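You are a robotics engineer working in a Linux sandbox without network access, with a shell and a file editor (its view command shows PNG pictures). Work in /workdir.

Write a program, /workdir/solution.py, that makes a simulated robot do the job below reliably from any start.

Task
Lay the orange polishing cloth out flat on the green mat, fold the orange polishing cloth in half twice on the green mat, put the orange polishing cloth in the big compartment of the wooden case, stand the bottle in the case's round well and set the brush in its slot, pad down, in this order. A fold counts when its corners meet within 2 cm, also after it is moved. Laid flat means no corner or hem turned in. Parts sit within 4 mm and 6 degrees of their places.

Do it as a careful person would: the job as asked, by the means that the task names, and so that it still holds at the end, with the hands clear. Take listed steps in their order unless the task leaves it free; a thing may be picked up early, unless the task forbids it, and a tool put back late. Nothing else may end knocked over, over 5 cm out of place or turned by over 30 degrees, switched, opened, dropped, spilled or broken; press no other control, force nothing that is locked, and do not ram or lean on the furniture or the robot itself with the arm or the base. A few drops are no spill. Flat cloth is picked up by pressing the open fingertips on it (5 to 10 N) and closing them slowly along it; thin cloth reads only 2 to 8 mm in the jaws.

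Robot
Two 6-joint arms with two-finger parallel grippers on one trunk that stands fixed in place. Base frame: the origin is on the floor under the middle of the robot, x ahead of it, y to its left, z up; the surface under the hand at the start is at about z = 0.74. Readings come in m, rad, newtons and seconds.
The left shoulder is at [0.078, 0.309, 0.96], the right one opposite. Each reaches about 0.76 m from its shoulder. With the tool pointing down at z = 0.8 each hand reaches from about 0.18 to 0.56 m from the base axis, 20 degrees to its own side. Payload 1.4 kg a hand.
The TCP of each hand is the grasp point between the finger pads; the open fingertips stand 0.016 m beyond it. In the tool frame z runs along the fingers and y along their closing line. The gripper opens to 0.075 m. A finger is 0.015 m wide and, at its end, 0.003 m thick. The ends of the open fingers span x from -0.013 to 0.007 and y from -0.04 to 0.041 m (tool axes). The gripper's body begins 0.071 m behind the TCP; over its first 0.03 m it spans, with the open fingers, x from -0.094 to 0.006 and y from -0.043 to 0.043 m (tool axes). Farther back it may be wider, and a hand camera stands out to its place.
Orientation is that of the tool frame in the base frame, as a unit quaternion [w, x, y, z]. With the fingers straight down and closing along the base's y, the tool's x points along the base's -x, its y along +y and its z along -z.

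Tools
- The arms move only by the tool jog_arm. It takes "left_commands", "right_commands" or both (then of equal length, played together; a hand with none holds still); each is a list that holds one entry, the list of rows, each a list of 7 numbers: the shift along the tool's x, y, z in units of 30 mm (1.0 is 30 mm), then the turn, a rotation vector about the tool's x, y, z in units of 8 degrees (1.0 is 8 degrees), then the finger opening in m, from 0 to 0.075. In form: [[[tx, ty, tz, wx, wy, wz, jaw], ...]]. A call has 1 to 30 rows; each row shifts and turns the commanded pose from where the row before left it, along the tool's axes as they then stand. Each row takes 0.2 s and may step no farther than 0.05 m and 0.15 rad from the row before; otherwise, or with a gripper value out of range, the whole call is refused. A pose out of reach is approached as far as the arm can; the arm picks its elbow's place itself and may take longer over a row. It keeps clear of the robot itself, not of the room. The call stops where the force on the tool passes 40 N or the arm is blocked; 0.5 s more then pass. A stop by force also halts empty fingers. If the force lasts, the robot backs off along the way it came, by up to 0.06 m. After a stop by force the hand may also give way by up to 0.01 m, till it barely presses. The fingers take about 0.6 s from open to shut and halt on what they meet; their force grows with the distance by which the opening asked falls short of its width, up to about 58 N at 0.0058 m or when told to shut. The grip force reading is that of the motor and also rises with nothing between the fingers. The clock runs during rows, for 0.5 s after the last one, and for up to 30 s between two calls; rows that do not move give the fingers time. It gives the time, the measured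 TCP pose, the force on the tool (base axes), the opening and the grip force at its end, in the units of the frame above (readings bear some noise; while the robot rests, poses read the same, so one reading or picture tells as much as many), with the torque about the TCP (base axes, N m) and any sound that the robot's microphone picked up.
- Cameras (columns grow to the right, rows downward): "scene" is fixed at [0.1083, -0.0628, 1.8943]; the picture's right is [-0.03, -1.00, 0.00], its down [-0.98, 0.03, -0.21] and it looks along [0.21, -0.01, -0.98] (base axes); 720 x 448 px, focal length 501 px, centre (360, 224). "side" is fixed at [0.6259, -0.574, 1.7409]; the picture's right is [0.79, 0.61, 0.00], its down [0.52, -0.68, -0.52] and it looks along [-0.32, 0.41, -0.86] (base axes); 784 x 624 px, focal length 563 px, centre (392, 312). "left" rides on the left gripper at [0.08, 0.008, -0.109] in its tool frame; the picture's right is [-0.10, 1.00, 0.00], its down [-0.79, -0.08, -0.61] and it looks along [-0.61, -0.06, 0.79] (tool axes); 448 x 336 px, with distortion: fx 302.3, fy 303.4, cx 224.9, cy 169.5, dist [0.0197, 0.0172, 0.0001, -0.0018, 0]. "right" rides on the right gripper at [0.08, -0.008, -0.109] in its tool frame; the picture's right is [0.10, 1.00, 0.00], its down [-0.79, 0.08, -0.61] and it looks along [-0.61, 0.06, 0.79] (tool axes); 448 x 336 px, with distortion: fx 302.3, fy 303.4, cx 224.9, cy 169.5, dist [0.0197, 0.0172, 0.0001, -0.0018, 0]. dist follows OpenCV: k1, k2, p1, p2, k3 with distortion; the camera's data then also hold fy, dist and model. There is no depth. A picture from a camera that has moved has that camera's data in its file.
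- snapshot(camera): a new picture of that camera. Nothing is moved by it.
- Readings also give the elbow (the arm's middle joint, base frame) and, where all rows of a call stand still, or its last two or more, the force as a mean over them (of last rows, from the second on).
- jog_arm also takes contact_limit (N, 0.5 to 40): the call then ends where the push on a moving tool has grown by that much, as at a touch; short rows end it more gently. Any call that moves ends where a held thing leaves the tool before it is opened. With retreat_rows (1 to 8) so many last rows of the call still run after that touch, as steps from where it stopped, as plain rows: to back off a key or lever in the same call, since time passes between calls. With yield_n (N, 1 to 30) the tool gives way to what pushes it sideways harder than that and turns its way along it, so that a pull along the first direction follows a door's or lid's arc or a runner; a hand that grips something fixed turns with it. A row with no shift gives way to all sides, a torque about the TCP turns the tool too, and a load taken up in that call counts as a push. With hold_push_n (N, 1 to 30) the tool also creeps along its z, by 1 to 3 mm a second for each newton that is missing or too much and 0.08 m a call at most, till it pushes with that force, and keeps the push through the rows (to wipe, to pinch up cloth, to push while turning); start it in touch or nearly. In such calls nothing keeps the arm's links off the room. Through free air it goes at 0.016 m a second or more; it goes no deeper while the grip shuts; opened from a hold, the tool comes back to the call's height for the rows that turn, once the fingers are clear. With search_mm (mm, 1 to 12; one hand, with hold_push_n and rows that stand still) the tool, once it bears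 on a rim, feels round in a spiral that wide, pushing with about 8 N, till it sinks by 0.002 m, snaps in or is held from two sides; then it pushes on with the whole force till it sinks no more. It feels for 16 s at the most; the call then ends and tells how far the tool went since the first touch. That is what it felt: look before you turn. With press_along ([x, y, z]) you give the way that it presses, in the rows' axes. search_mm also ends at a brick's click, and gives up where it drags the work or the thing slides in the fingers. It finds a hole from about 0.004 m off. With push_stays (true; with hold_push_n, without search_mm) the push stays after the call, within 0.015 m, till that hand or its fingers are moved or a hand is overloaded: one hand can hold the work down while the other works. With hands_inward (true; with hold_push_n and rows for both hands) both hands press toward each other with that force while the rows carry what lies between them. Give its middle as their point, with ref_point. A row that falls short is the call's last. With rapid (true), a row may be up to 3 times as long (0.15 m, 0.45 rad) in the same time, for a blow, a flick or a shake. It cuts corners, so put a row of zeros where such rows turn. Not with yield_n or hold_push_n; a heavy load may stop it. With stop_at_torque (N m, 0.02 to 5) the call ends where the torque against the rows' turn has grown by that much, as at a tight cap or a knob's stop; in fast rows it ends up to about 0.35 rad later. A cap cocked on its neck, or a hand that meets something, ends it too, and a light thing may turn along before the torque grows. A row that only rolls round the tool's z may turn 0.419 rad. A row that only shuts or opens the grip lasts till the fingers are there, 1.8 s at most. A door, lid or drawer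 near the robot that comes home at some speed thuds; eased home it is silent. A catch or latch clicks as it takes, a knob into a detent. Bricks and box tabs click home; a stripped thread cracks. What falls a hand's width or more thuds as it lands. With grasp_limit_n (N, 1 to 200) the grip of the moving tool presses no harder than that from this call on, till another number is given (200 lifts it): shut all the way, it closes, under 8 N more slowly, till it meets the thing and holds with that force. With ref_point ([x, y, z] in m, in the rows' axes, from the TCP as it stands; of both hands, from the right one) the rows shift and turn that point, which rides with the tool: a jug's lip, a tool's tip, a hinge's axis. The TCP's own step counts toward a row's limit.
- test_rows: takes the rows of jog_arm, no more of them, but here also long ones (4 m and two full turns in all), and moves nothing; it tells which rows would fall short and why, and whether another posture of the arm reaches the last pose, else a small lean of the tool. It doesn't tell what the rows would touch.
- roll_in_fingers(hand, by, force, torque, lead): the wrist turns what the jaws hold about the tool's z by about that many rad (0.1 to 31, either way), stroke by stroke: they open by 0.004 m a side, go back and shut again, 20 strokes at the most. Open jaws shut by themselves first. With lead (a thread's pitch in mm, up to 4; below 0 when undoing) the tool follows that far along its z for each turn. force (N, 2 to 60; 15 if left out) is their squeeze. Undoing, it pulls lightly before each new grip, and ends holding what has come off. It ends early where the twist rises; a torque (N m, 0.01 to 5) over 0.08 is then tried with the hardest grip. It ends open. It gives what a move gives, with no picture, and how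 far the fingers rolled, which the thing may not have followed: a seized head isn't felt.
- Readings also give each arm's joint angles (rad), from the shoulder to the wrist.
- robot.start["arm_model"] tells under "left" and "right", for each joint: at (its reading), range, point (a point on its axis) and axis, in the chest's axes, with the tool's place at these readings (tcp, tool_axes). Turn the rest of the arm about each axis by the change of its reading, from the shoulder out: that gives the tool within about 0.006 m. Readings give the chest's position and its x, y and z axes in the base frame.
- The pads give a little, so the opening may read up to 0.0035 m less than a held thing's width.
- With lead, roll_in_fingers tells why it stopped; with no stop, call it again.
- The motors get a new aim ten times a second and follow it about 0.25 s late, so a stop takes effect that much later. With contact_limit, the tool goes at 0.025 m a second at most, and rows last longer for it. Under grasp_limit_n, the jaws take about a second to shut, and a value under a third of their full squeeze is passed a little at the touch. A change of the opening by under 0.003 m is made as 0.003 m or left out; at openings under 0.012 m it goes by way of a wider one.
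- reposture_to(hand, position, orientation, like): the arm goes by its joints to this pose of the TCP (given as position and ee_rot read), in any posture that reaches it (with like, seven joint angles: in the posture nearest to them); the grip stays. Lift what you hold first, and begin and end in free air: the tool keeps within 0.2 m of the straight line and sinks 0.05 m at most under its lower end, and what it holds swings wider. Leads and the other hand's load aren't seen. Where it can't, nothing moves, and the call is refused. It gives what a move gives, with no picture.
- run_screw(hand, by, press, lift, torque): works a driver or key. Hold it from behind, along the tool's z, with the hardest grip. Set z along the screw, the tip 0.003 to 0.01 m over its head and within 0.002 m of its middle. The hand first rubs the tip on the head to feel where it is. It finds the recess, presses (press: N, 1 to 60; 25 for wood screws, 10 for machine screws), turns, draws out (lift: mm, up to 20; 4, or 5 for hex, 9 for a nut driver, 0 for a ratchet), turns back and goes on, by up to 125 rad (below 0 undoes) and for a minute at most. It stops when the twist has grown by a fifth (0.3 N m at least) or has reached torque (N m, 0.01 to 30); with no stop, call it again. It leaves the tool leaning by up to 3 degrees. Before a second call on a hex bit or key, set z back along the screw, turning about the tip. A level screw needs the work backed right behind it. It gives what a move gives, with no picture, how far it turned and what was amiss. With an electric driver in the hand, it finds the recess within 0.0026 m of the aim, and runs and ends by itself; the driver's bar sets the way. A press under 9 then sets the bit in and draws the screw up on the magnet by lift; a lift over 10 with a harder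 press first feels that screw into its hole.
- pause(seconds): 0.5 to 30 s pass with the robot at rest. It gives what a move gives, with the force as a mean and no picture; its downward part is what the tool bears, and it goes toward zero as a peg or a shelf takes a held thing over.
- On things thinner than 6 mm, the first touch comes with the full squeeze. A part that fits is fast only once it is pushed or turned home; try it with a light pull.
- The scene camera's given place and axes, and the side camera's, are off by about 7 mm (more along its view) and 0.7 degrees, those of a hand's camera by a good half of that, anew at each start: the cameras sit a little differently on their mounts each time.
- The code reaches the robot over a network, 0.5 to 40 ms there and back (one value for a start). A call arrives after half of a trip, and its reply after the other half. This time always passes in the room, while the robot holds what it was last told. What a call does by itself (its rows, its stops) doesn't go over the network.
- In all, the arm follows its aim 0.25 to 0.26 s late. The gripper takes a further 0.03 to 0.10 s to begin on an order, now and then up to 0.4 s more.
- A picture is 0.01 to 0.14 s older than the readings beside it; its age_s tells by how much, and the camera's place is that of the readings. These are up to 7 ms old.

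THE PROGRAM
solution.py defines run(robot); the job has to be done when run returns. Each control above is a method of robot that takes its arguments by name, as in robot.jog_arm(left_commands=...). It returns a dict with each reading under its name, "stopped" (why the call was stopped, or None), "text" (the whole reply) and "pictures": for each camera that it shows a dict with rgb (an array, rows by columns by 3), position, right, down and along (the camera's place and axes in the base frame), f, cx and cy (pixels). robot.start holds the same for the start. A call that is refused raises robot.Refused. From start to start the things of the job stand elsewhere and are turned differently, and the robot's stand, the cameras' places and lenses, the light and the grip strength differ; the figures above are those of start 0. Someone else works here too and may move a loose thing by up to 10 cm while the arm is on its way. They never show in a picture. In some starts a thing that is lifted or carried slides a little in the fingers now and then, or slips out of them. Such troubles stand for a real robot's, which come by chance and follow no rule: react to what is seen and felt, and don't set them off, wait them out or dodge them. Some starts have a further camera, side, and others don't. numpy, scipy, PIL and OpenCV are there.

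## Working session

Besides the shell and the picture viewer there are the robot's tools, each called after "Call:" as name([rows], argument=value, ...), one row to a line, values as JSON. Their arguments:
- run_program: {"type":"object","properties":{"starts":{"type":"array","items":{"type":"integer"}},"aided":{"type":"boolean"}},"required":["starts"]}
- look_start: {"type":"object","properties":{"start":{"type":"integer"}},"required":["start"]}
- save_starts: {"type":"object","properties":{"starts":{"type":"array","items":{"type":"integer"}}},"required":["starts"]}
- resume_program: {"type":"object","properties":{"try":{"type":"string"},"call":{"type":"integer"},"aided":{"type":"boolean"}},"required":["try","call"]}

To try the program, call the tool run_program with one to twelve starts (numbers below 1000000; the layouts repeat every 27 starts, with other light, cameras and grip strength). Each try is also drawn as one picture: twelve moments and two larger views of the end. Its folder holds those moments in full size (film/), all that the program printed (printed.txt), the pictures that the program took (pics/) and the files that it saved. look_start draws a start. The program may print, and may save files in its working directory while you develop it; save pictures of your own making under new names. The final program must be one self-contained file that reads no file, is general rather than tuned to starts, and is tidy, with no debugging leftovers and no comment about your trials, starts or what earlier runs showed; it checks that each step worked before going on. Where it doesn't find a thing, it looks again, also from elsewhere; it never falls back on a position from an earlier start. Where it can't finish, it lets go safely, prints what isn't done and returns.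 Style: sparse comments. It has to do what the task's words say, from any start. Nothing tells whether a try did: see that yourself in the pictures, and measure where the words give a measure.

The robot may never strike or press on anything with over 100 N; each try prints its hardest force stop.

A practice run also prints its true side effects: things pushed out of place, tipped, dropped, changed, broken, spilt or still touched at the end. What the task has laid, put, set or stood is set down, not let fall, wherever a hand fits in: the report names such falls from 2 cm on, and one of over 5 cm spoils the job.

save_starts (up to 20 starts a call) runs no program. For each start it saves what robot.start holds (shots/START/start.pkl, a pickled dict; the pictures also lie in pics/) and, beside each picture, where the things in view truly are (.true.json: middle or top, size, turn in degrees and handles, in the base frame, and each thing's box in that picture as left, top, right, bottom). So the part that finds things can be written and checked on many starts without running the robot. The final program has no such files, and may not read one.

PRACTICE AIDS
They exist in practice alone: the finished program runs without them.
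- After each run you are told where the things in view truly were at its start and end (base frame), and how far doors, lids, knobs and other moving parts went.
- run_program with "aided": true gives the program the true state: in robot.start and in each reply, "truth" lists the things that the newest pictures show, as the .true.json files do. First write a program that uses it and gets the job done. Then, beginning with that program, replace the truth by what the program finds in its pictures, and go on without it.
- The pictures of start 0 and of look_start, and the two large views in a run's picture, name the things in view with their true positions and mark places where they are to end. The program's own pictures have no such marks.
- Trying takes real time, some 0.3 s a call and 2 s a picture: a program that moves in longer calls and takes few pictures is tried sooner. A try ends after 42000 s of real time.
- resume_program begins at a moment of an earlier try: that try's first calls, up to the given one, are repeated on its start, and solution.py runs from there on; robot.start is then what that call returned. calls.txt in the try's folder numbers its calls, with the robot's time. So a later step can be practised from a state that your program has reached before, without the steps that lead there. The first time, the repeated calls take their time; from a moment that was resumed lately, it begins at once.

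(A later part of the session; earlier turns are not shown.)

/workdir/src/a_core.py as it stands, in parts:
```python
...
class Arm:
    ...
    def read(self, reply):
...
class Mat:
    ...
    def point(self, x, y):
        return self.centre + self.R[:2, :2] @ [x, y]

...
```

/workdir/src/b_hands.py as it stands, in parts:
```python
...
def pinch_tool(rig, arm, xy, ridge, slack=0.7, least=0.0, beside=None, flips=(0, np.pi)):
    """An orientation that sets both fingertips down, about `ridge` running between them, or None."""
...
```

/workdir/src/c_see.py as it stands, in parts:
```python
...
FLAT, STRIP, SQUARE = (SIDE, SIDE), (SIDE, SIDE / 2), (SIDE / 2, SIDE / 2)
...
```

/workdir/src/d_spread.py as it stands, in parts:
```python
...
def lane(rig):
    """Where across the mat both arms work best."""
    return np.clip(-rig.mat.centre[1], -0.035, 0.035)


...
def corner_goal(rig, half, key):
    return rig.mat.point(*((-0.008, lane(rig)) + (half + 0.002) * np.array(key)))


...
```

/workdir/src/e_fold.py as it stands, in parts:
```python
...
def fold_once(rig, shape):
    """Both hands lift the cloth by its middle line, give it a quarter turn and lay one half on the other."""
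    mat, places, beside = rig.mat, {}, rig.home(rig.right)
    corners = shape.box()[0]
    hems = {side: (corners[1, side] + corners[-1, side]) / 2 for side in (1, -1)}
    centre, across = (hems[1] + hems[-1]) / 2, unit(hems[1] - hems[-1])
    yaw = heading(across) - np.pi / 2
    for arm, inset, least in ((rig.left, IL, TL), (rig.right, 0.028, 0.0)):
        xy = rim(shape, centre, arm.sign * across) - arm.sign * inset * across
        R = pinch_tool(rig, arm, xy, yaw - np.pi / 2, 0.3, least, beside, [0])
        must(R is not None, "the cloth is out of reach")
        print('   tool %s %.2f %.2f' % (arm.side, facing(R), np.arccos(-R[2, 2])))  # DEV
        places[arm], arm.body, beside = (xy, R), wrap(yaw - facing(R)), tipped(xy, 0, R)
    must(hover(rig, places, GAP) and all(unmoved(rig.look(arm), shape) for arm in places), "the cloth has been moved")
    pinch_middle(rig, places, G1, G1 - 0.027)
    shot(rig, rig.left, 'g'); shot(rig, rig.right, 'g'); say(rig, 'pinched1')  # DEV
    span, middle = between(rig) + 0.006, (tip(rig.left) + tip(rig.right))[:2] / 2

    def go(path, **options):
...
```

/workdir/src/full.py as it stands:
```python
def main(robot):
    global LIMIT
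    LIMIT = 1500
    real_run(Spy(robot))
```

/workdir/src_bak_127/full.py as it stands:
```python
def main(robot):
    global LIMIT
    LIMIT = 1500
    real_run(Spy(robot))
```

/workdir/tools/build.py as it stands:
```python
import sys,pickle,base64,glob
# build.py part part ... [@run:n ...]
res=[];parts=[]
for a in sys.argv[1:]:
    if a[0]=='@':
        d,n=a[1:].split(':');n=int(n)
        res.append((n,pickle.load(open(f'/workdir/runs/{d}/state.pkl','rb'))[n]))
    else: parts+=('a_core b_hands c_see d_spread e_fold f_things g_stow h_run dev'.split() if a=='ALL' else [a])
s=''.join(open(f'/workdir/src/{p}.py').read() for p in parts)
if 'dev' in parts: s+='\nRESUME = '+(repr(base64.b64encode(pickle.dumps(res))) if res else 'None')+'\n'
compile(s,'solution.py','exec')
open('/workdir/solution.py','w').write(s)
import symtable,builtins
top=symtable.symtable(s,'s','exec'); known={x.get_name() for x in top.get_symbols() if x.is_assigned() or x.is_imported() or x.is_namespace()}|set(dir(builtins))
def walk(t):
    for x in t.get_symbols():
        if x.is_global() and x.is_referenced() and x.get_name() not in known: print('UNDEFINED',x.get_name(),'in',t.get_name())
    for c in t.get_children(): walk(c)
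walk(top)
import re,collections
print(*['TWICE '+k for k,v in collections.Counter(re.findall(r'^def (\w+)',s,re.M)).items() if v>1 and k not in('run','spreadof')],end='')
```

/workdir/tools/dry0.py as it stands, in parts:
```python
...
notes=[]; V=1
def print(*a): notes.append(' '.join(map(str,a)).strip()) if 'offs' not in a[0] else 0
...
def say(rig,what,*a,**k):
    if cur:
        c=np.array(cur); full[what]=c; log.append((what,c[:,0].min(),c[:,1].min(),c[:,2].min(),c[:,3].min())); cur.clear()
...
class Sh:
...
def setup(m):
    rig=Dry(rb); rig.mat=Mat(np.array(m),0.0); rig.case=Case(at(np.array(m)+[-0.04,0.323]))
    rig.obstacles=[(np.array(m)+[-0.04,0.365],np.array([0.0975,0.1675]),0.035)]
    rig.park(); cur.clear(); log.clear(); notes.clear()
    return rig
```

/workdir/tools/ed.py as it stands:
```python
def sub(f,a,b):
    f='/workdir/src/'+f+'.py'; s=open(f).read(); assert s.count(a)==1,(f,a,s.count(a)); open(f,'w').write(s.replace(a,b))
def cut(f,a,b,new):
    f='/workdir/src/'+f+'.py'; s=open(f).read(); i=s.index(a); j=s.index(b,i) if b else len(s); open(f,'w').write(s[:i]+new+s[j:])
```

```bash
cd /workdir && grep -n -A14 "^\[178" runs/124_start21/log.txt | cut -c1-180 | head -30; grep -n "fold_once\|fold_twice\|tidy\|pack\|bay\|Spreading\|EXC\|Not put" runs/124_*/log.txt | cut -c10-150 | grep -v "open 0.9"; cat > tools/dry3.py <<'E'
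exec(open('/workdir/tools/dry0.py').read())
for m in [(0.575,-0.055),(0.525,-0.155),(0.525,-0.005),(0.475,0.045),(0.475,-0.155)]:
  for dx,dy,yaw in ((0,0,0),(0.012,-0.012,0),(0.012,0.012,0),(0.01,0,0.1),(0.01,0,-0.1)):
    rig=setup(np.array(m)+[dx,dy])
    try: fold_once(rig,Sh(rig.mat.point(-0.008,lane(rig)),yaw,FLAT)); say(rig,'end')
    except Exception as e: notes.append(str(e)[:20])
    builtins.print(m,dx,dy,yaw,' '.join('%s %.2f,%.2f/%d%s'%(w.strip()[:2],a,b,1000*c,'' if d else '!') for w,a,b,c,d in log),notes)
E
python3 tools/dry3.py
```

```text
36:[178 328s]   stretch misfit 4 moves 11 open 0.98 top 7 [[120,163,5],[-128,157,5],[-130,-93,1],[120,-89,1]] w [0, 0]
37-  setback fold_once the cloth is out of reach
38-[182 331s] fold_once [4, 68, 67] open 0.98 top 7 [[120,163,5],[-128,157,5],[-130,-93,1],[120,-89,1]] w [248, 248]
39-   spread 358/358 extents [255, 257] yaw 0.00
40-   tool left -1.26 0.45
41-   tool right -1.56 0.25
42-   unmoved 371
43-EXC NameError: name 'rig' is not defined. Did you mean: 'Rig'? [('main', 2031), ('run', 1926), ('job', 1911), ('fold_and_pack', 1458), ('advance', 1440), ('fold_once', 1235)]
start1/log.txt:76:EXC NameError: name 'rig' is not defined. Did you mean: 'Rig'? [('main', 2031), ('run', 1926), ('job', 1911), ('fold_and_pa
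start12/log.txt:26:[138 235s] fold_once [65, 4, 67] open 0.51 top 12 [[-128,30,1],[128,44,1],[128,41,11],[-119,31,2]] w [234, 255]
start12/log.txt:33:[166 294s] fold_twice [94, 119, 12] open 0.29 top 16 [[-8,71,1],[-51,84,1],[-48,83,11],[-30,67,1]] w [255, 267]
start12/log.txt:37:[183 323s] tidy [98, 113, 22] open 0.31 top 28 [[-7,82,1],[-46,92,1],[-84,87,5],[-25,72,1]] w [246, 267]
start12/log.txt:39:Spreading the cloth anew: the second fold is askew
start12/log.txt:178:Not put away: the cloth, the bottle and the brush (dev limit).
start12/log.txt:179:EXC <run_path>.Failed: dev limit [('main', 2031), ('run', 1931), ('put_down', 1023), ('carry', 686), ('move', 515)]
start16/log.txt:19:EXC NameError: name 'rig' is not defined. Did you mean: 'Rig'? [('main', 2031), ('run', 1926), ('job', 1911), ('fold_and_p
start2/log.txt:21:[124 216s] fold_once [67, 8, 72] open 0.51 top 16 [[105,45,1],[95,42,1],[-160,13,1],[-148,24,1]] w [252, 257]
start2/log.txt:28:[152 266s] fold_twice [91, 119, 5] open 0.27 top 28 [[-45,73,3],[-37,65,4],[-38,66,1],[-50,66,1]] w [247, 240]
start2/log.txt:31:EXC NameError: name 'rig' is not defined. Did you mean: 'Rig'? [('main', 2031), ('run', 1926), ('job', 1911), ('fold_and_pa
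start20/log.txt:174:Not put away: the cloth, the bottle and the brush (dev limit).
start20/log.txt:175:EXC <run_path>.Failed: dev limit [('main', 2031), ('run', 1931), ('put_down', 1023), ('carry', 686), ('move', 515)]
start21/log.txt:37:  setback fold_once the cloth is out of reach
start21/log.txt:43:EXC NameError: name 'rig' is not defined. Did you mean: 'Rig'? [('main', 2031), ('run', 1926), ('job', 1911), ('fold_and_p
start5/log.txt:176:Not put away: the cloth, the bottle and the brush (dev limit).
start5/log.txt:177:EXC <run_path>.Failed: dev limit [('main', 2031), ('run', 1931), ('put_down', 1025), ('release', 1013), ('let_go', 757), (
start9/log.txt:65:EXC NameError: name 'rig' is not defined. Did you mean: 'Rig'? [('main', 2031), ('run', 1926), ('job', 1911), ('fold_and_pa
(0.575, -0.055) 0 0 0 pi 0.10,0.02/66 ha 0.18,0.12/32 do 0.41,0.09/31 en 0.31,0.09/18 ['tool left -1.42 0.45', 'tool right -1.57 0.15']
(0.575, -0.055) 0.012 -0.012 0 pi 0.06,0.10/93 ha 0.15,0.12/33 do 0.38,0.05/31 en 0.29,0.05/17 ['tool left -1.27 0.45', 'tool right -1.57 0.40']
(0.575, -0.055) 0.012 0.012 0 pi 0.11,0.03/110 ha 0.19,0.12/32 do 0.40,0.00/32 en 0.31,0.00/20 ['tool left -1.27 0.45', 'tool right -1.57 0.45']
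(0.575, -0.055) 0.01 0 0.1  ['tool left -1.47 0.45', 'MUST the cloth is out of reach', "'NoneType' object is"]
(0.575, -0.055) 0.01 0 -0.1  ['MUST the cloth is out of reach', "'NoneType' object is"]
(0.525, -0.155) 0 0 0 pi 0.11,0.28/46 ha 0.19,0.12/36 do 0.30,0.13/28 en 0.16,0.14/22 ['tool left -1.57 0.45', 'tool right -1.57 0.00']
(0.525, -0.155) 0.012 -0.012 0 pi 0.10,0.24/46 ha 0.18,0.12/36 do 0.29,0.13/32 en 0.14,0.12/28 ['tool left -1.27 0.45', 'tool right -1.57 0.00']
(0.525, -0.155) 0.012 0.012 0 pi 0.13,0.24/46 ha 0.20,0.12/36 do 0.32,0.12/30 en 0.20,0.13/24 ['tool left -1.42 0.45', 'tool right -1.57 0.00']
(0.525, -0.155) 0.01 0 0.1 pi 0.10,0.19/40 ha 0.19,0.12/35 do 0.29,0.14/28 en 0.15,0.14/19 ['tool left -1.47 0.40', 'tool right -1.47 0.00']
(0.525, -0.155) 0.01 0 -0.1 pi 0.05,0.30/46 ha 0.15,0.13/37 do 0.31,0.14/33 en 0.18,0.14/27 ['tool left -1.37 0.45', 'tool right -1.67 0.00']
(0.525, -0.005) 0 0 0 pi 0.26,0.18/41 ha 0.32,0.12/35 do 0.42,0.13/36 en 0.31,0.14/28 ['tool left -1.57 0.35', 'tool right -1.42 0.05']
(0.525, -0.005) 0.012 -0.012 0 pi 0.22,0.12/41 ha 0.29,0.13/34 do 0.38,0.12/35 en 0.27,0.12/18 ['tool left -1.57 0.35', 'tool right -1.42 0.05']
(0.525, -0.005) 0.012 0.012 0 pi 0.22,0.12/41 ha 0.29,0.12/34 do 0.42,0.13/36 en 0.31,0.13/21 ['tool left -1.57 0.35', 'tool right -1.42 0.05']
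(0.525, -0.005) 0.01 0 0.1 pi 0.28,0.10/40 ha 0.34,0.12/35 do 0.41,0.14/30 en 0.31,0.15/28 ['tool left -1.47 0.35', 'tool right -1.47 0.05']
(0.525, -0.005) 0.01 0 -0.1 pi 0.16,0.20/41 ha 0.25,0.12/32 do 0.39,0.12/35 en 0.29,0.14/19 ['tool left -1.67 0.35', 'tool right -1.52 0.05']
(0.475, 0.045) 0 0 0 pi 0.33,0.28/41 ha 0.46,0.12/38 do 0.55,0.12/38 en 0.31,0.14/37 ['tool left -1.57 0.35', 'tool right -1.42 0.05']
(0.475, 0.045) 0.012 -0.012 0 pi 0.33,0.31/41 ha 0.42,0.12/37 do 0.53,0.14/38 en 0.31,0.13/36 ['tool left -1.57 0.35', 'tool right -1.42 0.05']
(0.475, 0.045) 0.012 0.012 0 pi 0.33,0.26/41 ha 0.44,0.12/36 do 0.57,0.14/39 en 0.31,0.13/37 ['tool left -1.57 0.35', 'tool right -1.42 0.05']
(0.475, 0.045) 0.01 0 0.1 pi 0.34,0.24/40 ha 0.47,0.13/37 do 0.56,0.14/32 en 0.31,0.15/31 ['tool left -1.47 0.35', 'tool right -1.47 0.05']
(0.475, 0.045) 0.01 0 -0.1 pi 0.33,0.32/45 ha 0.40,0.13/35 do 0.54,0.13/45 en 0.31,0.13/44 ['tool left -1.67 0.35', 'tool right -1.37 0.05']
(0.475, -0.155) 0 0 0 pi 0.24,0.33/40 ha 0.30,0.13/37 do 0.35,0.12/32 en 0.22,0.13/31 ['tool left -1.57 0.35', 'tool right -1.57 0.05']
(0.475, -0.155) 0.012 -0.012 0 pi 0.17,0.33/40 ha 0.25,0.13/36 do 0.33,0.14/31 en 0.20,0.14/31 ['tool left -1.57 0.35', 'tool right -1.57 0.05']
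(0.475, -0.155) 0.012 0.012 0 pi 0.22,0.33/40 ha 0.29,0.12/37 do 0.35,0.12/32 en 0.22,0.13/31 ['tool left -1.57 0.35', 'tool right -1.57 0.05']
(0.475, -0.155) 0.01 0 0.1 pi 0.25,0.32/40 ha 0.31,0.12/37 do 0.36,0.12/31 en 0.23,0.13/31 ['tool left -1.47 0.35', 'tool right -1.47 0.05']
(0.475, -0.155) 0.01 0 -0.1 pi 0.14,0.32/40 ha 0.24,0.13/36 do 0.33,0.12/32 en 0.21,0.13/32 ['tool left -1.67 0.35', 'tool right -1.67 0.05']
```

```bash
cd /workdir && python3 - <<'E'
exec(open('tools/ed.py').read())
sub('d_spread','''    return rig.mat.point(*((-0.008, lane(rig)) + (half + 0.002) * np.array(key)))''','''    centre = np.interp(rig.mat.centre[0], (0.53, 0.57), (-0.007, -0.015)), lane(rig)
    return rig.mat.point(*(centre + (half + 0.002) * np.array(key)))''')
sub('e_fold','''        R = pinch_tool(rig, arm, xy, yaw - np.pi / 2, 0.3, least, beside, [0])
''','''        tools = (pinch_tool(rig, arm, xy, yaw - np.pi / 2, slack, least, beside, [0]) for slack in (0.3, 0.5))
        R = next((R for R in tools if R is not None), None)
''')
E
sed -i 's/LIMIT = 1500/LIMIT = 1100/' src/full.py; python3 tools/build.py ALL full
```

```text
(no output)
```

Call:
run_program(starts=[0,1,3,5,8,10,20,21], aided=true)

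```text
start 0: the program ran to its end; ended at 1028 s after 578 calls; force stops 0; side effects: care cloth on the floor; picture: runs/128_start0/film.png
truly, at the start (base frame, m): orange polishing cloth middle [0.447, -0.444, 0.756], its own corners [[0.411, -0.342, 0.741], [0.452, -0.416, 0.741], [0.53, -0.51, 0.741], [0.487, -0.414, 0.741]], 26% lying open; green mat top [0.475, -0.155, 0.74], turned -90.0 degrees; big compartment of the wooden case top [0.435, 0.198, 0.75], turned -90.0 degrees; cleaner bottle middle [0.5, 0.435, 0.789], turned -43.0 degrees; record brush middle [0.399, 0.332, 0.76], turned -81.0 degrees; cleaning job tray middle [0.435, 0.21, 0.747], turned -90.0 degrees; wooden case middle [0.435, 0.168, 0.758], turned -90.0 degrees
truly, at the end (base frame, m): orange polishing cloth middle [0.286, -0.188, 0.008], its own corners [[0.313, -0.346, 0.011], [0.326, -0.141, 0.012], [0.238, -0.045, 0.001], [0.319, -0.217, 0.013]], 39% lying open; green mat top [0.475, -0.155, 0.74], turned -90.0 degrees; big compartment of the wooden case top [0.435, 0.198, 0.75], turned -90.0 degrees; cleaner bottle middle [0.5, 0.435, 0.789], turned -43.0 degrees; record brush middle [0.399, 0.332, 0.76], turned -81.0 degrees; cleaning job tray middle [0.435, 0.21, 0.747], turned -90.0 degrees; wooden case middle [0.435, 0.168, 0.758], turned -90.0 degrees
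truly, parts that move: channel one fader slides from 0 (shut) to 70 (open) mm: 0 at the start, 0 to 0 on the way, 0 at the end; channel two fader slides from 0 (shut) to 70 (open) mm: 8 at the start, 8 to 8 on the way, 8 at the end; channel three fader slides from 0 (shut) to 70 (open) mm: 4 at the start, 4 to 4 on the way, 4 at the end; channel four fader slides from 0 (shut) to 70 (open) mm: 0 at the start, 0 to 0 on the way, 0 at the end; channel five fader slides from 0 (shut) to 70 (open) mm: 8 at the start, 8 to 8 on the way, 8 at the end; instrument amplifier gain knob turns from -135 (shut) to 135 (open) degrees: 40 at the start, 40 to 40 on the way, 40 at the end

start 1: the program ran to its end; ended at 505 s after 282 calls; force stops 0; side effects: none; picture: runs/128_start1/film.png
truly, at the start (base frame, m): orange polishing cloth middle [0.497, -0.466, 0.757], its own corners [[0.425, -0.378, 0.741], [0.483, -0.442, 0.741], [0.597, -0.46, 0.741], [0.466, -0.53, 0.741]], 27% lying open; green mat top [0.525, -0.155, 0.74], turned -90.0 degrees; big compartment of the wooden case top [0.485, 0.198, 0.75], turned -90.0 degrees; cleaner bottle middle [0.554, 0.421, 0.789], turned 162.0 degrees; record brush middle [0.449, 0.332, 0.76], turned -81.0 degrees; cleaning job tray middle [0.485, 0.21, 0.747], turned -90.0 degrees; wooden case middle [0.485, 0.168, 0.758], turned -90.0 degrees
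truly, at the end (base frame, m): orange polishing cloth middle [0.482, 0.206, 0.753], its own corners [[0.423, 0.268, 0.752], [0.428, 0.261, 0.751], [0.416, 0.261, 0.759], [0.423, 0.267, 0.759]], 27% lying open; green mat top [0.525, -0.155, 0.74], turned -90.0 degrees; big compartment of the wooden case top [0.482, 0.197, 0.75], turned -91.0 degrees; cleaner bottle middle [0.543, 0.418, 0.757], turned 106.0 degrees; record brush middle [0.449, 0.332, 0.76], turned -81.0 degrees; cleaning job tray middle [0.485, 0.21, 0.747], turned -90.0 degrees; wooden case middle [0.481, 0.167, 0.758], turned -91.0 degrees
truly, parts that move: channel one fader slides from 0 (shut) to 70 (open) mm: 0 at the start, 0 to 0 on the way, 0 at the end; channel two fader slides from 0 (shut) to 70 (open) mm: 8 at the start, 8 to 8 on the way, 8 at the end; channel three fader slides from 0 (shut) to 70 (open) mm: 4 at the start, 4 to 4 on the way, 4 at the end; channel four fader slides from 0 (shut) to 70 (open) mm: 0 at the start, 0 to 0 on the way, 0 at the end; channel five fader slides from 0 (shut) to 70 (open) mm: 8 at the start, 8 to 8 on the way, 8 at the end

start 3: the program ran to its end; ended at 539 s after 287 calls; force stops 0; side effects: none; picture: runs/128_start3/film.png
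truly, at the start (base frame, m): orange polishing cloth middle [0.541, -0.464, 0.759], its own corners [[0.508, -0.372, 0.741], [0.549, -0.44, 0.741], [0.622, -0.532, 0.741], [0.56, -0.426, 0.76]], 24% lying open; green mat top [0.525, -0.155, 0.74], turned -90.0 degrees; big compartment of the wooden case top [0.485, 0.198, 0.75], turned -90.0 degrees; cleaner bottle middle [0.576, 0.42, 0.789], turned 148.0 degrees; record brush middle [0.449, 0.332, 0.76], turned -81.0 degrees; cleaning job tray middle [0.485, 0.21, 0.747], turned -90.0 degrees; wooden case middle [0.485, 0.168, 0.758], turned -90.0 degrees
truly, at the end (base frame, m): orange polishing cloth middle [0.473, 0.207, 0.756], its own corners [[0.437, 0.254, 0.766], [0.417, 0.264, 0.751], [0.41, 0.261, 0.77], [0.412, 0.252, 0.751]], 26% lying open; green mat top [0.525, -0.155, 0.74], turned -90.0 degrees; big compartment of the wooden case top [0.482, 0.198, 0.75], turned -91.0 degrees; cleaner bottle middle [0.535, 0.083, 0.799], turned 109.0 degrees; record brush middle [0.452, 0.083, 0.765], turned -90.0 degrees; cleaning job tray middle [0.485, 0.21, 0.747], turned -90.0 degrees; wooden case middle [0.482, 0.168, 0.758], turned -91.0 degrees
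truly, parts that move: channel one fader slides from 0 (shut) to 70 (open) mm: 0 at the start, 0 to 0 on the way, 0 at the end; channel two fader slides from 0 (shut) to 70 (open) mm: 8 at the start, 8 to 8 on the way, 8 at the end; channel three fader slides from 0 (shut) to 70 (open) mm: 4 at the start, 4 to 4 on the way, 4 at the end; channel four fader slides from 0 (shut) to 70 (open) mm: 0 at the start, 0 to 0 on the way, 0 at the end; channel five fader slides from 0 (shut) to 70 (open) mm: 8 at the start, 8 to 8 on the way, 8 at the end; channel six fader slides from 0 (shut) to 70 (open) mm: 4 at the start, 4 to 4 on the way, 4 at the end; effect fader slides from 0 (shut) to 70 (open) mm: 0 at the start, 0 to 0 on the way, 0 at the end

start 5: the program ran to its end; ended at 1100 s after 639 calls; force stops 1, the hardest at 40 N; side effects: none; picture: runs/128_start5/film.png
truly, at the start (base frame, m): orange polishing cloth middle [0.467, -0.252, 0.757], its own corners [[0.46, -0.149, 0.741], [0.478, -0.227, 0.741], [0.525, -0.346, 0.741], [0.504, -0.221, 0.75]], 23% lying open; green mat top [0.475, 0.045, 0.74], turned -90.0 degrees; big compartment of the wooden case top [0.435, 0.398, 0.75], turned -90.0 degrees; cleaner bottle middle [0.495, 0.646, 0.789], turned -20.0 degrees; record brush middle [0.399, 0.532, 0.76], turned -81.0 degrees; cleaning job tray middle [0.435, 0.41, 0.747], turned -90.0 degrees; wooden case middle [0.435, 0.368, 0.758], turned -90.0 degrees
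truly, at the end (base frame, m): orange polishing cloth middle [0.472, 0.018, 0.742], its own corners [[0.345, 0.145, 0.743], [0.347, -0.107, 0.749], [0.596, -0.11, 0.741], [0.579, 0.121, 0.758]], 98% lying open; green mat top [0.475, 0.045, 0.74], turned -90.0 degrees; big compartment of the wooden case top [0.435, 0.398, 0.75], turned -90.0 degrees; cleaner bottle middle [0.495, 0.646, 0.789], turned -20.0 degrees; record brush middle [0.399, 0.532, 0.76], turned -81.0 degrees; wooden case middle [0.435, 0.368, 0.758], turned -90.0 degrees; cleaning job tray middle [0.435, 0.41, 0.747], turned -90.0 degrees
truly, parts that move: channel one fader slides from 0 (shut) to 70 (open) mm: 0 at the start, 0 to 0 on the way, 0 at the end; channel two fader slides from 0 (shut) to 70 (open) mm: 8 at the start, 8 to 8 on the way, 8 at the end; channel three fader slides from 0 (shut) to 70 (open) mm: 4 at the start, 4 to 4 on the way, 4 at the end; channel four fader slides from 0 (shut) to 70 (open) mm: 0 at the start, 0 to 0 on the way, 0 at the end; channel five fader slides from 0 (shut) to 70 (open) mm: 8 at the start, 8 to 8 on the way, 8 at the end; channel six fader slides from 0 (shut) to 70 (open) mm: 4 at the start, 4 to 4 on the way, 4 at the end; effect fader slides from 0 (shut) to 70 (open) mm: 0 at the start, 0 to 0 on the way, 0 at the end; group fader slides from 0 (shut) to 70 (open) mm: 0 at the start, 0 to 0 on the way, 0 at the end

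start 8: the program ran to its end; ended at 1101 s after 579 calls; force stops 0; side effects: none; picture: runs/128_start8/film.png
truly, at the start (base frame, m): orange polishing cloth middle [0.462, -0.385, 0.754], its own corners [[0.44, -0.281, 0.741], [0.469, -0.356, 0.741], [0.56, -0.476, 0.741], [0.374, -0.395, 0.741]], 35% lying open; green mat top [0.425, -0.055, 0.74], turned -90.0 degrees; big compartment of the wooden case top [0.385, 0.298, 0.75], turned -90.0 degrees; cleaner bottle middle [0.453, 0.543, 0.789], turned -13.0 degrees; record brush middle [0.349, 0.432, 0.76], turned -81.0 degrees; cleaning job tray middle [0.385, 0.31, 0.747], turned -90.0 degrees; wooden case middle [0.385, 0.268, 0.758], turned -90.0 degrees
truly, at the end (base frame, m): orange polishing cloth middle [0.474, -0.006, 0.751], its own corners [[0.41, 0.033, 0.749], [0.519, -0.142, 0.764], [0.36, -0.059, 0.746], [0.495, 0.106, 0.741]], 45% lying open; green mat top [0.425, -0.055, 0.74], turned -90.0 degrees; big compartment of the wooden case top [0.385, 0.298, 0.75], turned -90.0 degrees; cleaner bottle middle [0.453, 0.543, 0.789], turned -13.0 degrees; record brush middle [0.349, 0.432, 0.76], turned -81.0 degrees; cleaning job tray middle [0.385, 0.31, 0.747], turned -90.0 degrees; wooden case middle [0.385, 0.268, 0.758], turned -90.0 degrees; channel one fader middle [0.384, -0.697, 0.789], slid to 0.0 (shut 0.0, open 0.07); channel two fader middle [0.381, -0.728, 0.789], slid to 0.008 (shut 0.0, open 0.07); channel three fader middle [0.366, -0.755, 0.789], slid to 0.004 (shut 0.0, open 0.07); channel four fader middle [0.351, -0.781, 0.789], slid to 0.0 (shut 0.0, open 0.07); channel five fader middle [0.347, -0.812, 0.789], slid to 0.008 (shut 0.0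, open 0.07)
truly, parts that move: channel one fader slides from 0 (shut) to 70 (open) mm: 0 at the start, 0 to 0 on the way, 0 at the end; channel two fader slides from 0 (shut) to 70 (open) mm: 8 at the start, 8 to 8 on the way, 8 at the end; channel three fader slides from 0 (shut) to 70 (open) mm: 4 at the start, 4 to 4 on the way, 4 at the end; channel four fader slides from 0 (shut) to 70 (open) mm: 0 at the start, 0 to 0 on the way, 0 at the end; channel five fader slides from 0 (shut) to 70 (open) mm: 8 at the start, 8 to 8 on the way, 8 at the end; channel six fader slides from 0 (shut) to 70 (open) mm: 4 at the start, 4 to 4 on the way, 4 at the end

start 10: the program ran to its end; ended at 1102 s after 612 calls; force stops 0; side effects: care cloth is still touched; picture: runs/128_start10/film.png
truly, at the start (base frame, m): orange polishing cloth middle [0.471, -0.449, 0.757], its own corners [[0.434, -0.355, 0.741], [0.466, -0.429, 0.741], [0.555, -0.503, 0.741], [0.5, -0.4, 0.745]], 27% lying open; green mat top [0.475, -0.105, 0.74], turned -90.0 degrees; big compartment of the wooden case top [0.435, 0.248, 0.75], turned -90.0 degrees; cleaner bottle middle [0.495, 0.382, 0.794], turned -75.0 degrees; record brush middle [0.399, 0.382, 0.76], turned -81.0 degrees; cleaning job tray middle [0.435, 0.26, 0.747], turned -90.0 degrees; wooden case middle [0.435, 0.218, 0.758], turned -90.0 degrees
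truly, at the end (base frame, m): orange polishing cloth middle [0.472, -0.072, 0.742], its own corners [[0.345, -0.201, 0.741], [0.342, 0.049, 0.741], [0.599, 0.058, 0.745], [0.582, -0.176, 0.741]], 99% lying open; green mat top [0.475, -0.105, 0.74], turned -90.0 degrees; big compartment of the wooden case top [0.435, 0.248, 0.75], turned -90.0 degrees; cleaner bottle middle [0.495, 0.382, 0.794], turned -75.0 degrees; record brush middle [0.399, 0.382, 0.76], turned -81.0 degrees; wooden case middle [0.435, 0.218, 0.758], turned -90.0 degrees; cleaning job tray middle [0.435, 0.26, 0.747], turned -90.0 degrees
truly, parts that move: channel one fader slides from 0 (shut) to 70 (open) mm: 0 at the start, 0 to 0 on the way, 0 at the end; channel two fader slides from 0 (shut) to 70 (open) mm: 8 at the start, 8 to 8 on the way, 8 at the end; channel three fader slides from 0 (shut) to 70 (open) mm: 4 at the start, 4 to 4 on the way, 4 at the end

start 20: the program ran to its end; ended at 1102 s after 629 calls; force stops 0; side effects: care cloth is still touched; picture: runs/128_start20/film.png
truly, at the start (base frame, m): orange polishing cloth middle [0.439, -0.395, 0.749], its own corners [[0.407, -0.28, 0.741], [0.433, -0.361, 0.741], [0.535, -0.442, 0.739], [0.401, -0.453, 0.716]], 21% lying open; green mat top [0.425, -0.005, 0.74], turned -90.0 degrees; big compartment of the wooden case top [0.385, 0.348, 0.75], turned -90.0 degrees; cleaner bottle middle [0.468, 0.571, 0.789], turned 158.0 degrees; record brush middle [0.349, 0.482, 0.76], turned -81.0 degrees; cleaning job tray middle [0.385, 0.36, 0.747], turned -90.0 degrees; wooden case middle [0.385, 0.318, 0.758], turned -90.0 degrees
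truly, at the end (base frame, m): orange polishing cloth middle [0.429, -0.138, 0.755], its own corners [[0.343, -0.073, 0.756], [0.428, -0.143, 0.741], [0.489, -0.288, 0.752], [0.408, -0.07, 0.77]], 29% lying open; green mat top [0.425, -0.005, 0.74], turned -90.0 degrees; big compartment of the wooden case top [0.385, 0.348, 0.75], turned -90.0 degrees; cleaner bottle middle [0.468, 0.571, 0.789], turned 158.0 degrees; record brush middle [0.349, 0.482, 0.76], turned -81.0 degrees; wooden case middle [0.385, 0.318, 0.758], turned -90.0 degrees; channel one fader middle [0.385, -0.647, 0.789], slid to 0.0 (shut 0.0, open 0.07); cleaning job tray middle [0.385, 0.36, 0.747], turned -90.0 degrees; channel two fader middle [0.381, -0.678, 0.789], slid to 0.008 (shut 0.0, open 0.07)
truly, parts that move: channel one fader slides from 0 (shut) to 70 (open) mm: 0 at the start, 0 to 0 on the way, 0 at the end; channel three fader slides from 0 (shut) to 70 (open) mm: 4 at the start, 4 to 4 on the way, 4 at the end; channel two fader slides from 0 (shut) to 70 (open) mm: 8 at the start, 8 to 8 on the way, 8 at the end; channel four fader slides from 0 (shut) to 70 (open) mm: 0 at the start, 0 to 0 on the way, 0 at the end; channel five fader slides from 0 (shut) to 70 (open) mm: 8 at the start, 8 to 8 on the way, 8 at the end; channel six fader slides from 0 (shut) to 70 (open) mm: 4 at the start, 4 to 4 on the way, 4 at the end; effect fader slides from 0 (shut) to 70 (open) mm: 0 at the start, 0 to 0 on the way, 0 at the end

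start 21: the program ran to its end; ended at 1100 s after 626 calls; force stops 0; side effects: none; picture: runs/128_start21/film.png
truly, at the start (base frame, m): orange polishing cloth middle [0.498, -0.327, 0.757], its own corners [[0.483, -0.223, 0.741], [0.485, -0.309, 0.741], [0.556, -0.415, 0.741], [0.536, -0.292, 0.741]], 26% lying open; green mat top [0.575, -0.055, 0.74], turned -90.0 degrees; big compartment of the wooden case top [0.535, 0.298, 0.75], turned -90.0 degrees; cleaner bottle middle [0.585, 0.518, 0.789], turned -89.0 degrees; record brush middle [0.499, 0.432, 0.76], turned -81.0 degrees; cleaning job tray middle [0.535, 0.31, 0.747], turned -90.0 degrees; wooden case middle [0.535, 0.268, 0.758], turned -90.0 degrees
truly, at the end (base frame, m): orange polishing cloth middle [0.563, -0.023, 0.742], its own corners [[0.692, 0.104, 0.744], [0.439, 0.104, 0.749], [0.443, -0.142, 0.756], [0.686, -0.149, 0.741]], 99% lying open; green mat top [0.575, -0.055, 0.74], turned -90.0 degrees; big compartment of the wooden case top [0.535, 0.298, 0.75], turned -90.0 degrees; cleaner bottle middle [0.585, 0.518, 0.789], turned -89.0 degrees; record brush middle [0.499, 0.432, 0.76], turned -81.0 degrees; cleaning job tray middle [0.535, 0.31, 0.747], turned -90.0 degrees; wooden case middle [0.535, 0.268, 0.758], turned -90.0 degrees; channel one fader middle [0.534, -0.698, 0.789], slid to 0.0 (shut 0.0, open 0.07); channel two fader middle [0.531, -0.728, 0.789], slid to 0.008 (shut 0.0, open 0.07)
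truly, parts that move: channel one fader slides from 0 (shut) to 70 (open) mm: 0 at the start, 0 to 0 on the way, 0 at the end; channel two fader slides from 0 (shut) to 70 (open) mm: 8 at the start, 8 to 8 on the way, 8 at the end; channel three fader slides from 0 (shut) to 70 (open) mm: 4 at the start, 4 to 4 on the way, 4 at the end; channel four fader slides from 0 (shut) to 70 (open) mm: 0 at the start, 0 to 0 on the way, 0 at the end; channel five fader slides from 0 (shut) to 70 (open) mm: 8 at the start, 8 to 8 on the way, 8 at the end; channel six fader slides from 0 (shut) to 70 (open) mm: 4 at the start, 4 to 4 on the way, 4 at the end
```

```bash
cd /workdir; tools/sum.sh 8
```

```text
128_start0 F.24 t F.02 s4 s3 {unmoved 364} {! 125 left  (row 2: the arm would meet the other arm; short by 0.024 m and 0.0 rad)} {! 126 left  (row 1: the arm would meet the other arm; short by 0.037 m and 0.035 rad)} 
   [133 217s] f1 [67,4,67] pairs 5 2 [161] twice 6 35/36 {unmoved 159} [178] tidy 9 22/23 { anew: the second fold is askew} F.28 t {no tool left [-42, -38]} t {no tool left [-78, 25]} t {no tool left [-72, 26]} F.25 t F.04 s4 s4 {unmoved 315} {! 301 left  (row 2: the arm would meet the other arm; short by 0.016 m and 0.0 rad)} {! 302 left  (row 1: the arm would meet the other arm; short by 0.046 m and 0.035 rad)} 
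   [309 533s] f1 [67,6,68] pairs 7 9 [337] twice 38 156/156 { anew: the second fold is askew} F.31 t {no tool left [60, 85]} t {no tool left [43, 114]} t {no tool left [80, 144]} F.39 t {no tool right [-14, 61]} t {no tool left [-40, 14]} t F.48 t F.95 r F.98 r {Not put away: the cloth, the bottle and the brush (fell).}
128_start1 F.29 t F.03 s4 s3 {! 125 left  (row 1: the arm would meet the other arm; short by 0.007 m and 0.0 rad)} {! 126 left  (row 1: the arm would meet the other arm; short by 0.041 m and 0.035 rad)} 
   [133 231s] f1 [69,9,75] pairs 11 4 [161] twice 5 15/15 [178] tidy 6 15/16 [198] pack None BAY 12/14 5 {Not put away: the bottle and the brush (the bottle is not to be seen).}
128_start10 F.27 t F.40 t F.83 r F.03 s5 s4 {unmoved 299} {! 214 left  (row 1: the arm would meet the other arm; short by 0.024 m and 0.0 rad)} 
   [221 381s] f1 [68,9,75] pairs 6 15 [249] twice 38 84/93 { anew: the second fold is askew} F.22 t {! 287 right  (row 5: the arm would meet the other arm; short by 0.004 m and 0.017 rad)} t t F.43 t F.00 s15 s9 s9 r F.04 s5 s5 {unmoved 414} {! 510 left  (row 1: the arm would meet the other arm; short by 0.024 m and 0.0 rad)} 
   [517 930s] f1 [69,13,72] pairs 23 6 { anew: the first fold is askew} F.50 t t {! 581 left  (row 3: the arm would meet the other arm; short by 0.011 m and 0.017 rad)} F.02 s9 s7 {Not put away: the cloth, the bottle and the brush (dev limit).} {EXC <run_path>.Failed: dev limit [('main', 2078), ('run', 1978), ('put_down', 1041), ('release', 1029), ('let_}
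128_start20 F.23 t F.02 s18 s12 s12 r F.02 r F.04 s12 s10 s12 r F.04 s7 s7 s7 r F.04 s8 s6 {! 284 left  (row 1: the arm would meet the other arm; short by 0.003 m and 0.0 rad)} 
   [291 485s] f1 [78,9,73] pairs 27 4 {! 314 left  (row 1: the arm would meet the robot's body; short by 0.005 m and 0.0 rad)} {setback fold_twice a move was cut short} [319] twice 15 47/47 [336] tidy 36 111/112 { anew: the second fold is askew} F.27 t t {! 416 left  (row 4: the arm would meet the other arm; short by 0.004 m and 0.052 rad)} {! 416 right  (row 4: the arm would meet the other arm; short by 0.008 m and 0.105 rad)} {! 417 left  (row 1: the arm would meet the other arm; short by 0.011 m and 0.052 rad)} {! 417 right  (row 1: the arm would meet the other arm; short by 0.011 m and 0.052 rad)} {! stopped 417 stopped in row 1 (left hand): the arm was blocked (forearm on the other arm)} F.30 t t F.26 t F.30 t F.51 t {Not put away: the cloth, the bottle and the brush (dev limit).} {EXC <run_path>.Failed: dev limit [('main', 2078), ('run', 1978), ('put_down', 1039), ('carry', 698), ('move', }
128_start21 F.24 t F.45 t {no tool left [3, 18]} t {! 123 left  (row 12: the arm is stretched; short by 0.013 m and 0.07 rad)} F.02 s4 s4 {unmoved 490} 
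   [189 332s] f1 [85,17,71] pairs 38 6 { anew: the first fold is askew} F.47 t {no tool left [-6, 8]} t {no tool left [36, 49]} t F.40 t {no tool left [-17, 25]} t {no tool left [-8, 62]} t {! 297 left  (row 12: the arm is stretched; short by 0.004 m and 0.017 rad)} t {no tool left [-7, 88]} t {! 364 left  (row 11: the arm is stretched; short by 0.005 m and 0.035 rad)} F.34 t t t F.02 s5 s5 {unmoved 459} {setback fold_once the pinch missed the cloth} 
   [493 898s] f1 [14,68,68] pairs 234 240 { anew: the first fold is askew} F.98 s9 s4 {unmoved 420} {setback fold_once the pinch missed the cloth} 
   [525 952s] f1 [11,68,68] pairs 238 243 { anew: the first fold is askew} F.99 s7 s4 {unmoved 434} {setback fold_once the pinch missed the cloth} 
   [557 1005s] f1 [11,67,68] pairs 238 242 { anew: the first fold is askew} F.99 s6 s4 {unmoved 369} {setback fold_once the pinch missed the cloth} 
   [589 1050s] f1 [16,65,65] pairs 241 249 { anew: the first fold is askew} F.96 s11 s5 {unmoved 533} {setback fold_once the cloth has been moved} 
   [612 1080s] f1 [9,68,68] pairs 243 252 { anew: the first fold is askew} F.03 s5 {Not put away: the cloth, the bottle and the brush (dev limit).} {EXC <run_path>.Failed: dev limit [('main', 2078), ('run', 1978), ('put_down', 1041), ('release', 1029), ('let_}
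128_start3 F.23 t F.87 r F.04 s3 s4 {unmoved 148} {! 154 left  (row 1: the arm would meet the other arm; short by 0.005 m and 0.0 rad)} {! 155 left  (row 1: the arm would meet the other arm; short by 0.041 m and 0.035 rad)} 
   [162 303s] f1 [70,6,71] pairs 7 4 [190] twice 6 14/16 [207] tidy 8 40/40 [227] pack None BAY 28/29 5 [256 481s]stowed [282 531s]stowed BAY 28/29 6 {The cloth, the bottle and the brush are in the case.}
128_start5 F.24 t F.89 s30 s33 s29 r F.04 s8 s7 s7 r F.05 s5 s8 s8 r F.05 s7 s6 {! 254 left  (row 2: the arm would meet the other arm; short by 0.005 m and 0.0 rad)} 
   [261 443s] f1 [68,5,69] pairs 10 1 [289] twice 5 48/48 [306] tidy 12 55/55 { anew: the second fold is askew} F.26 t F.31 t t F.89 s25 s38 s10 {! stopped 469 stopped in row 2 (right hand): the force on the tool passed its limit at 40 N (the readings are } s10 r F.03 r F.03 s11 s9 s9 r F.04 s10 s10 s9 r F.04 s9 s10 s13 {Not put away: the cloth, the bottle and the brush (dev limit).} {EXC <run_path>.Failed: dev limit [('main', 2078), ('run', 1978), ('put_down', 1041), ('release', 1029), ('let_}
128_start8 F.36 t t F.03 s4 s3 {unmoved 252} {! 154 left  (row 5: the arm would meet the other arm; short by 0.011 m and 0.0 rad)} {setback fold_once a move was cut short} {! 156 left  (row 1: the arm would meet the other arm; short by 0.031 m and 0.0 rad)} 
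   [159 271s] f1 [66,4,67] pairs 5 3 {! 179 left  (row 17: the arm would meet the robot's body; short by 0.012 m and 0.0 rad)} {setback fold_twice a move was cut short} { anew: a move was cut short} t {no tool right [131, 132]} t {no tool right [14, 46]} t {no tool right [13, 43]} F.17 t t F.26 t {! 332 left  (row 8: the arm would meet the robot's body; short by 0.013 m and 0.0 rad)} F.37 t {! 383 left  (row 8: the arm would meet the robot's body; short by 0.016 m and 0.017 rad)} F.94 r {! stopped 407 stopped in row 3 (right hand): the held thing left the tool} F.03 s4 s5 {unmoved 506} {setback fold_once the cloth has been moved} 
   [453 824s] f1 [5,68,68] pairs 251 246 {unmoved 357} {! 470 left  (row 5: the arm would meet the other arm; short by 0.012 m and 0.0 rad)} {setback fold_once a move was cut short} {! 472 left  (row 1: the arm would meet the other arm; short by 0.03 m and 0.0 rad)} 
   [475 864s] f1 [67,4,68] pairs 1 9 {! 495 left  (row 17: the arm would meet the robot's body; short by 0.007 m and 0.0 rad)} {setback fold_twice a move was cut short} { anew: a move was cut short} t {no tool right [118, 107]} t {! stopped 515 stopped in row 2 (right hand): the held thing left the tool} t t {no tool left [-60, -7]} {Not put away: the cloth, the bottle and the brush (dev limit).} {EXC <run_path>.Failed: dev limit [('main', 2078), ('run', 1978), ('put_down', 1041), ('release', 1029), ('let_}
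```

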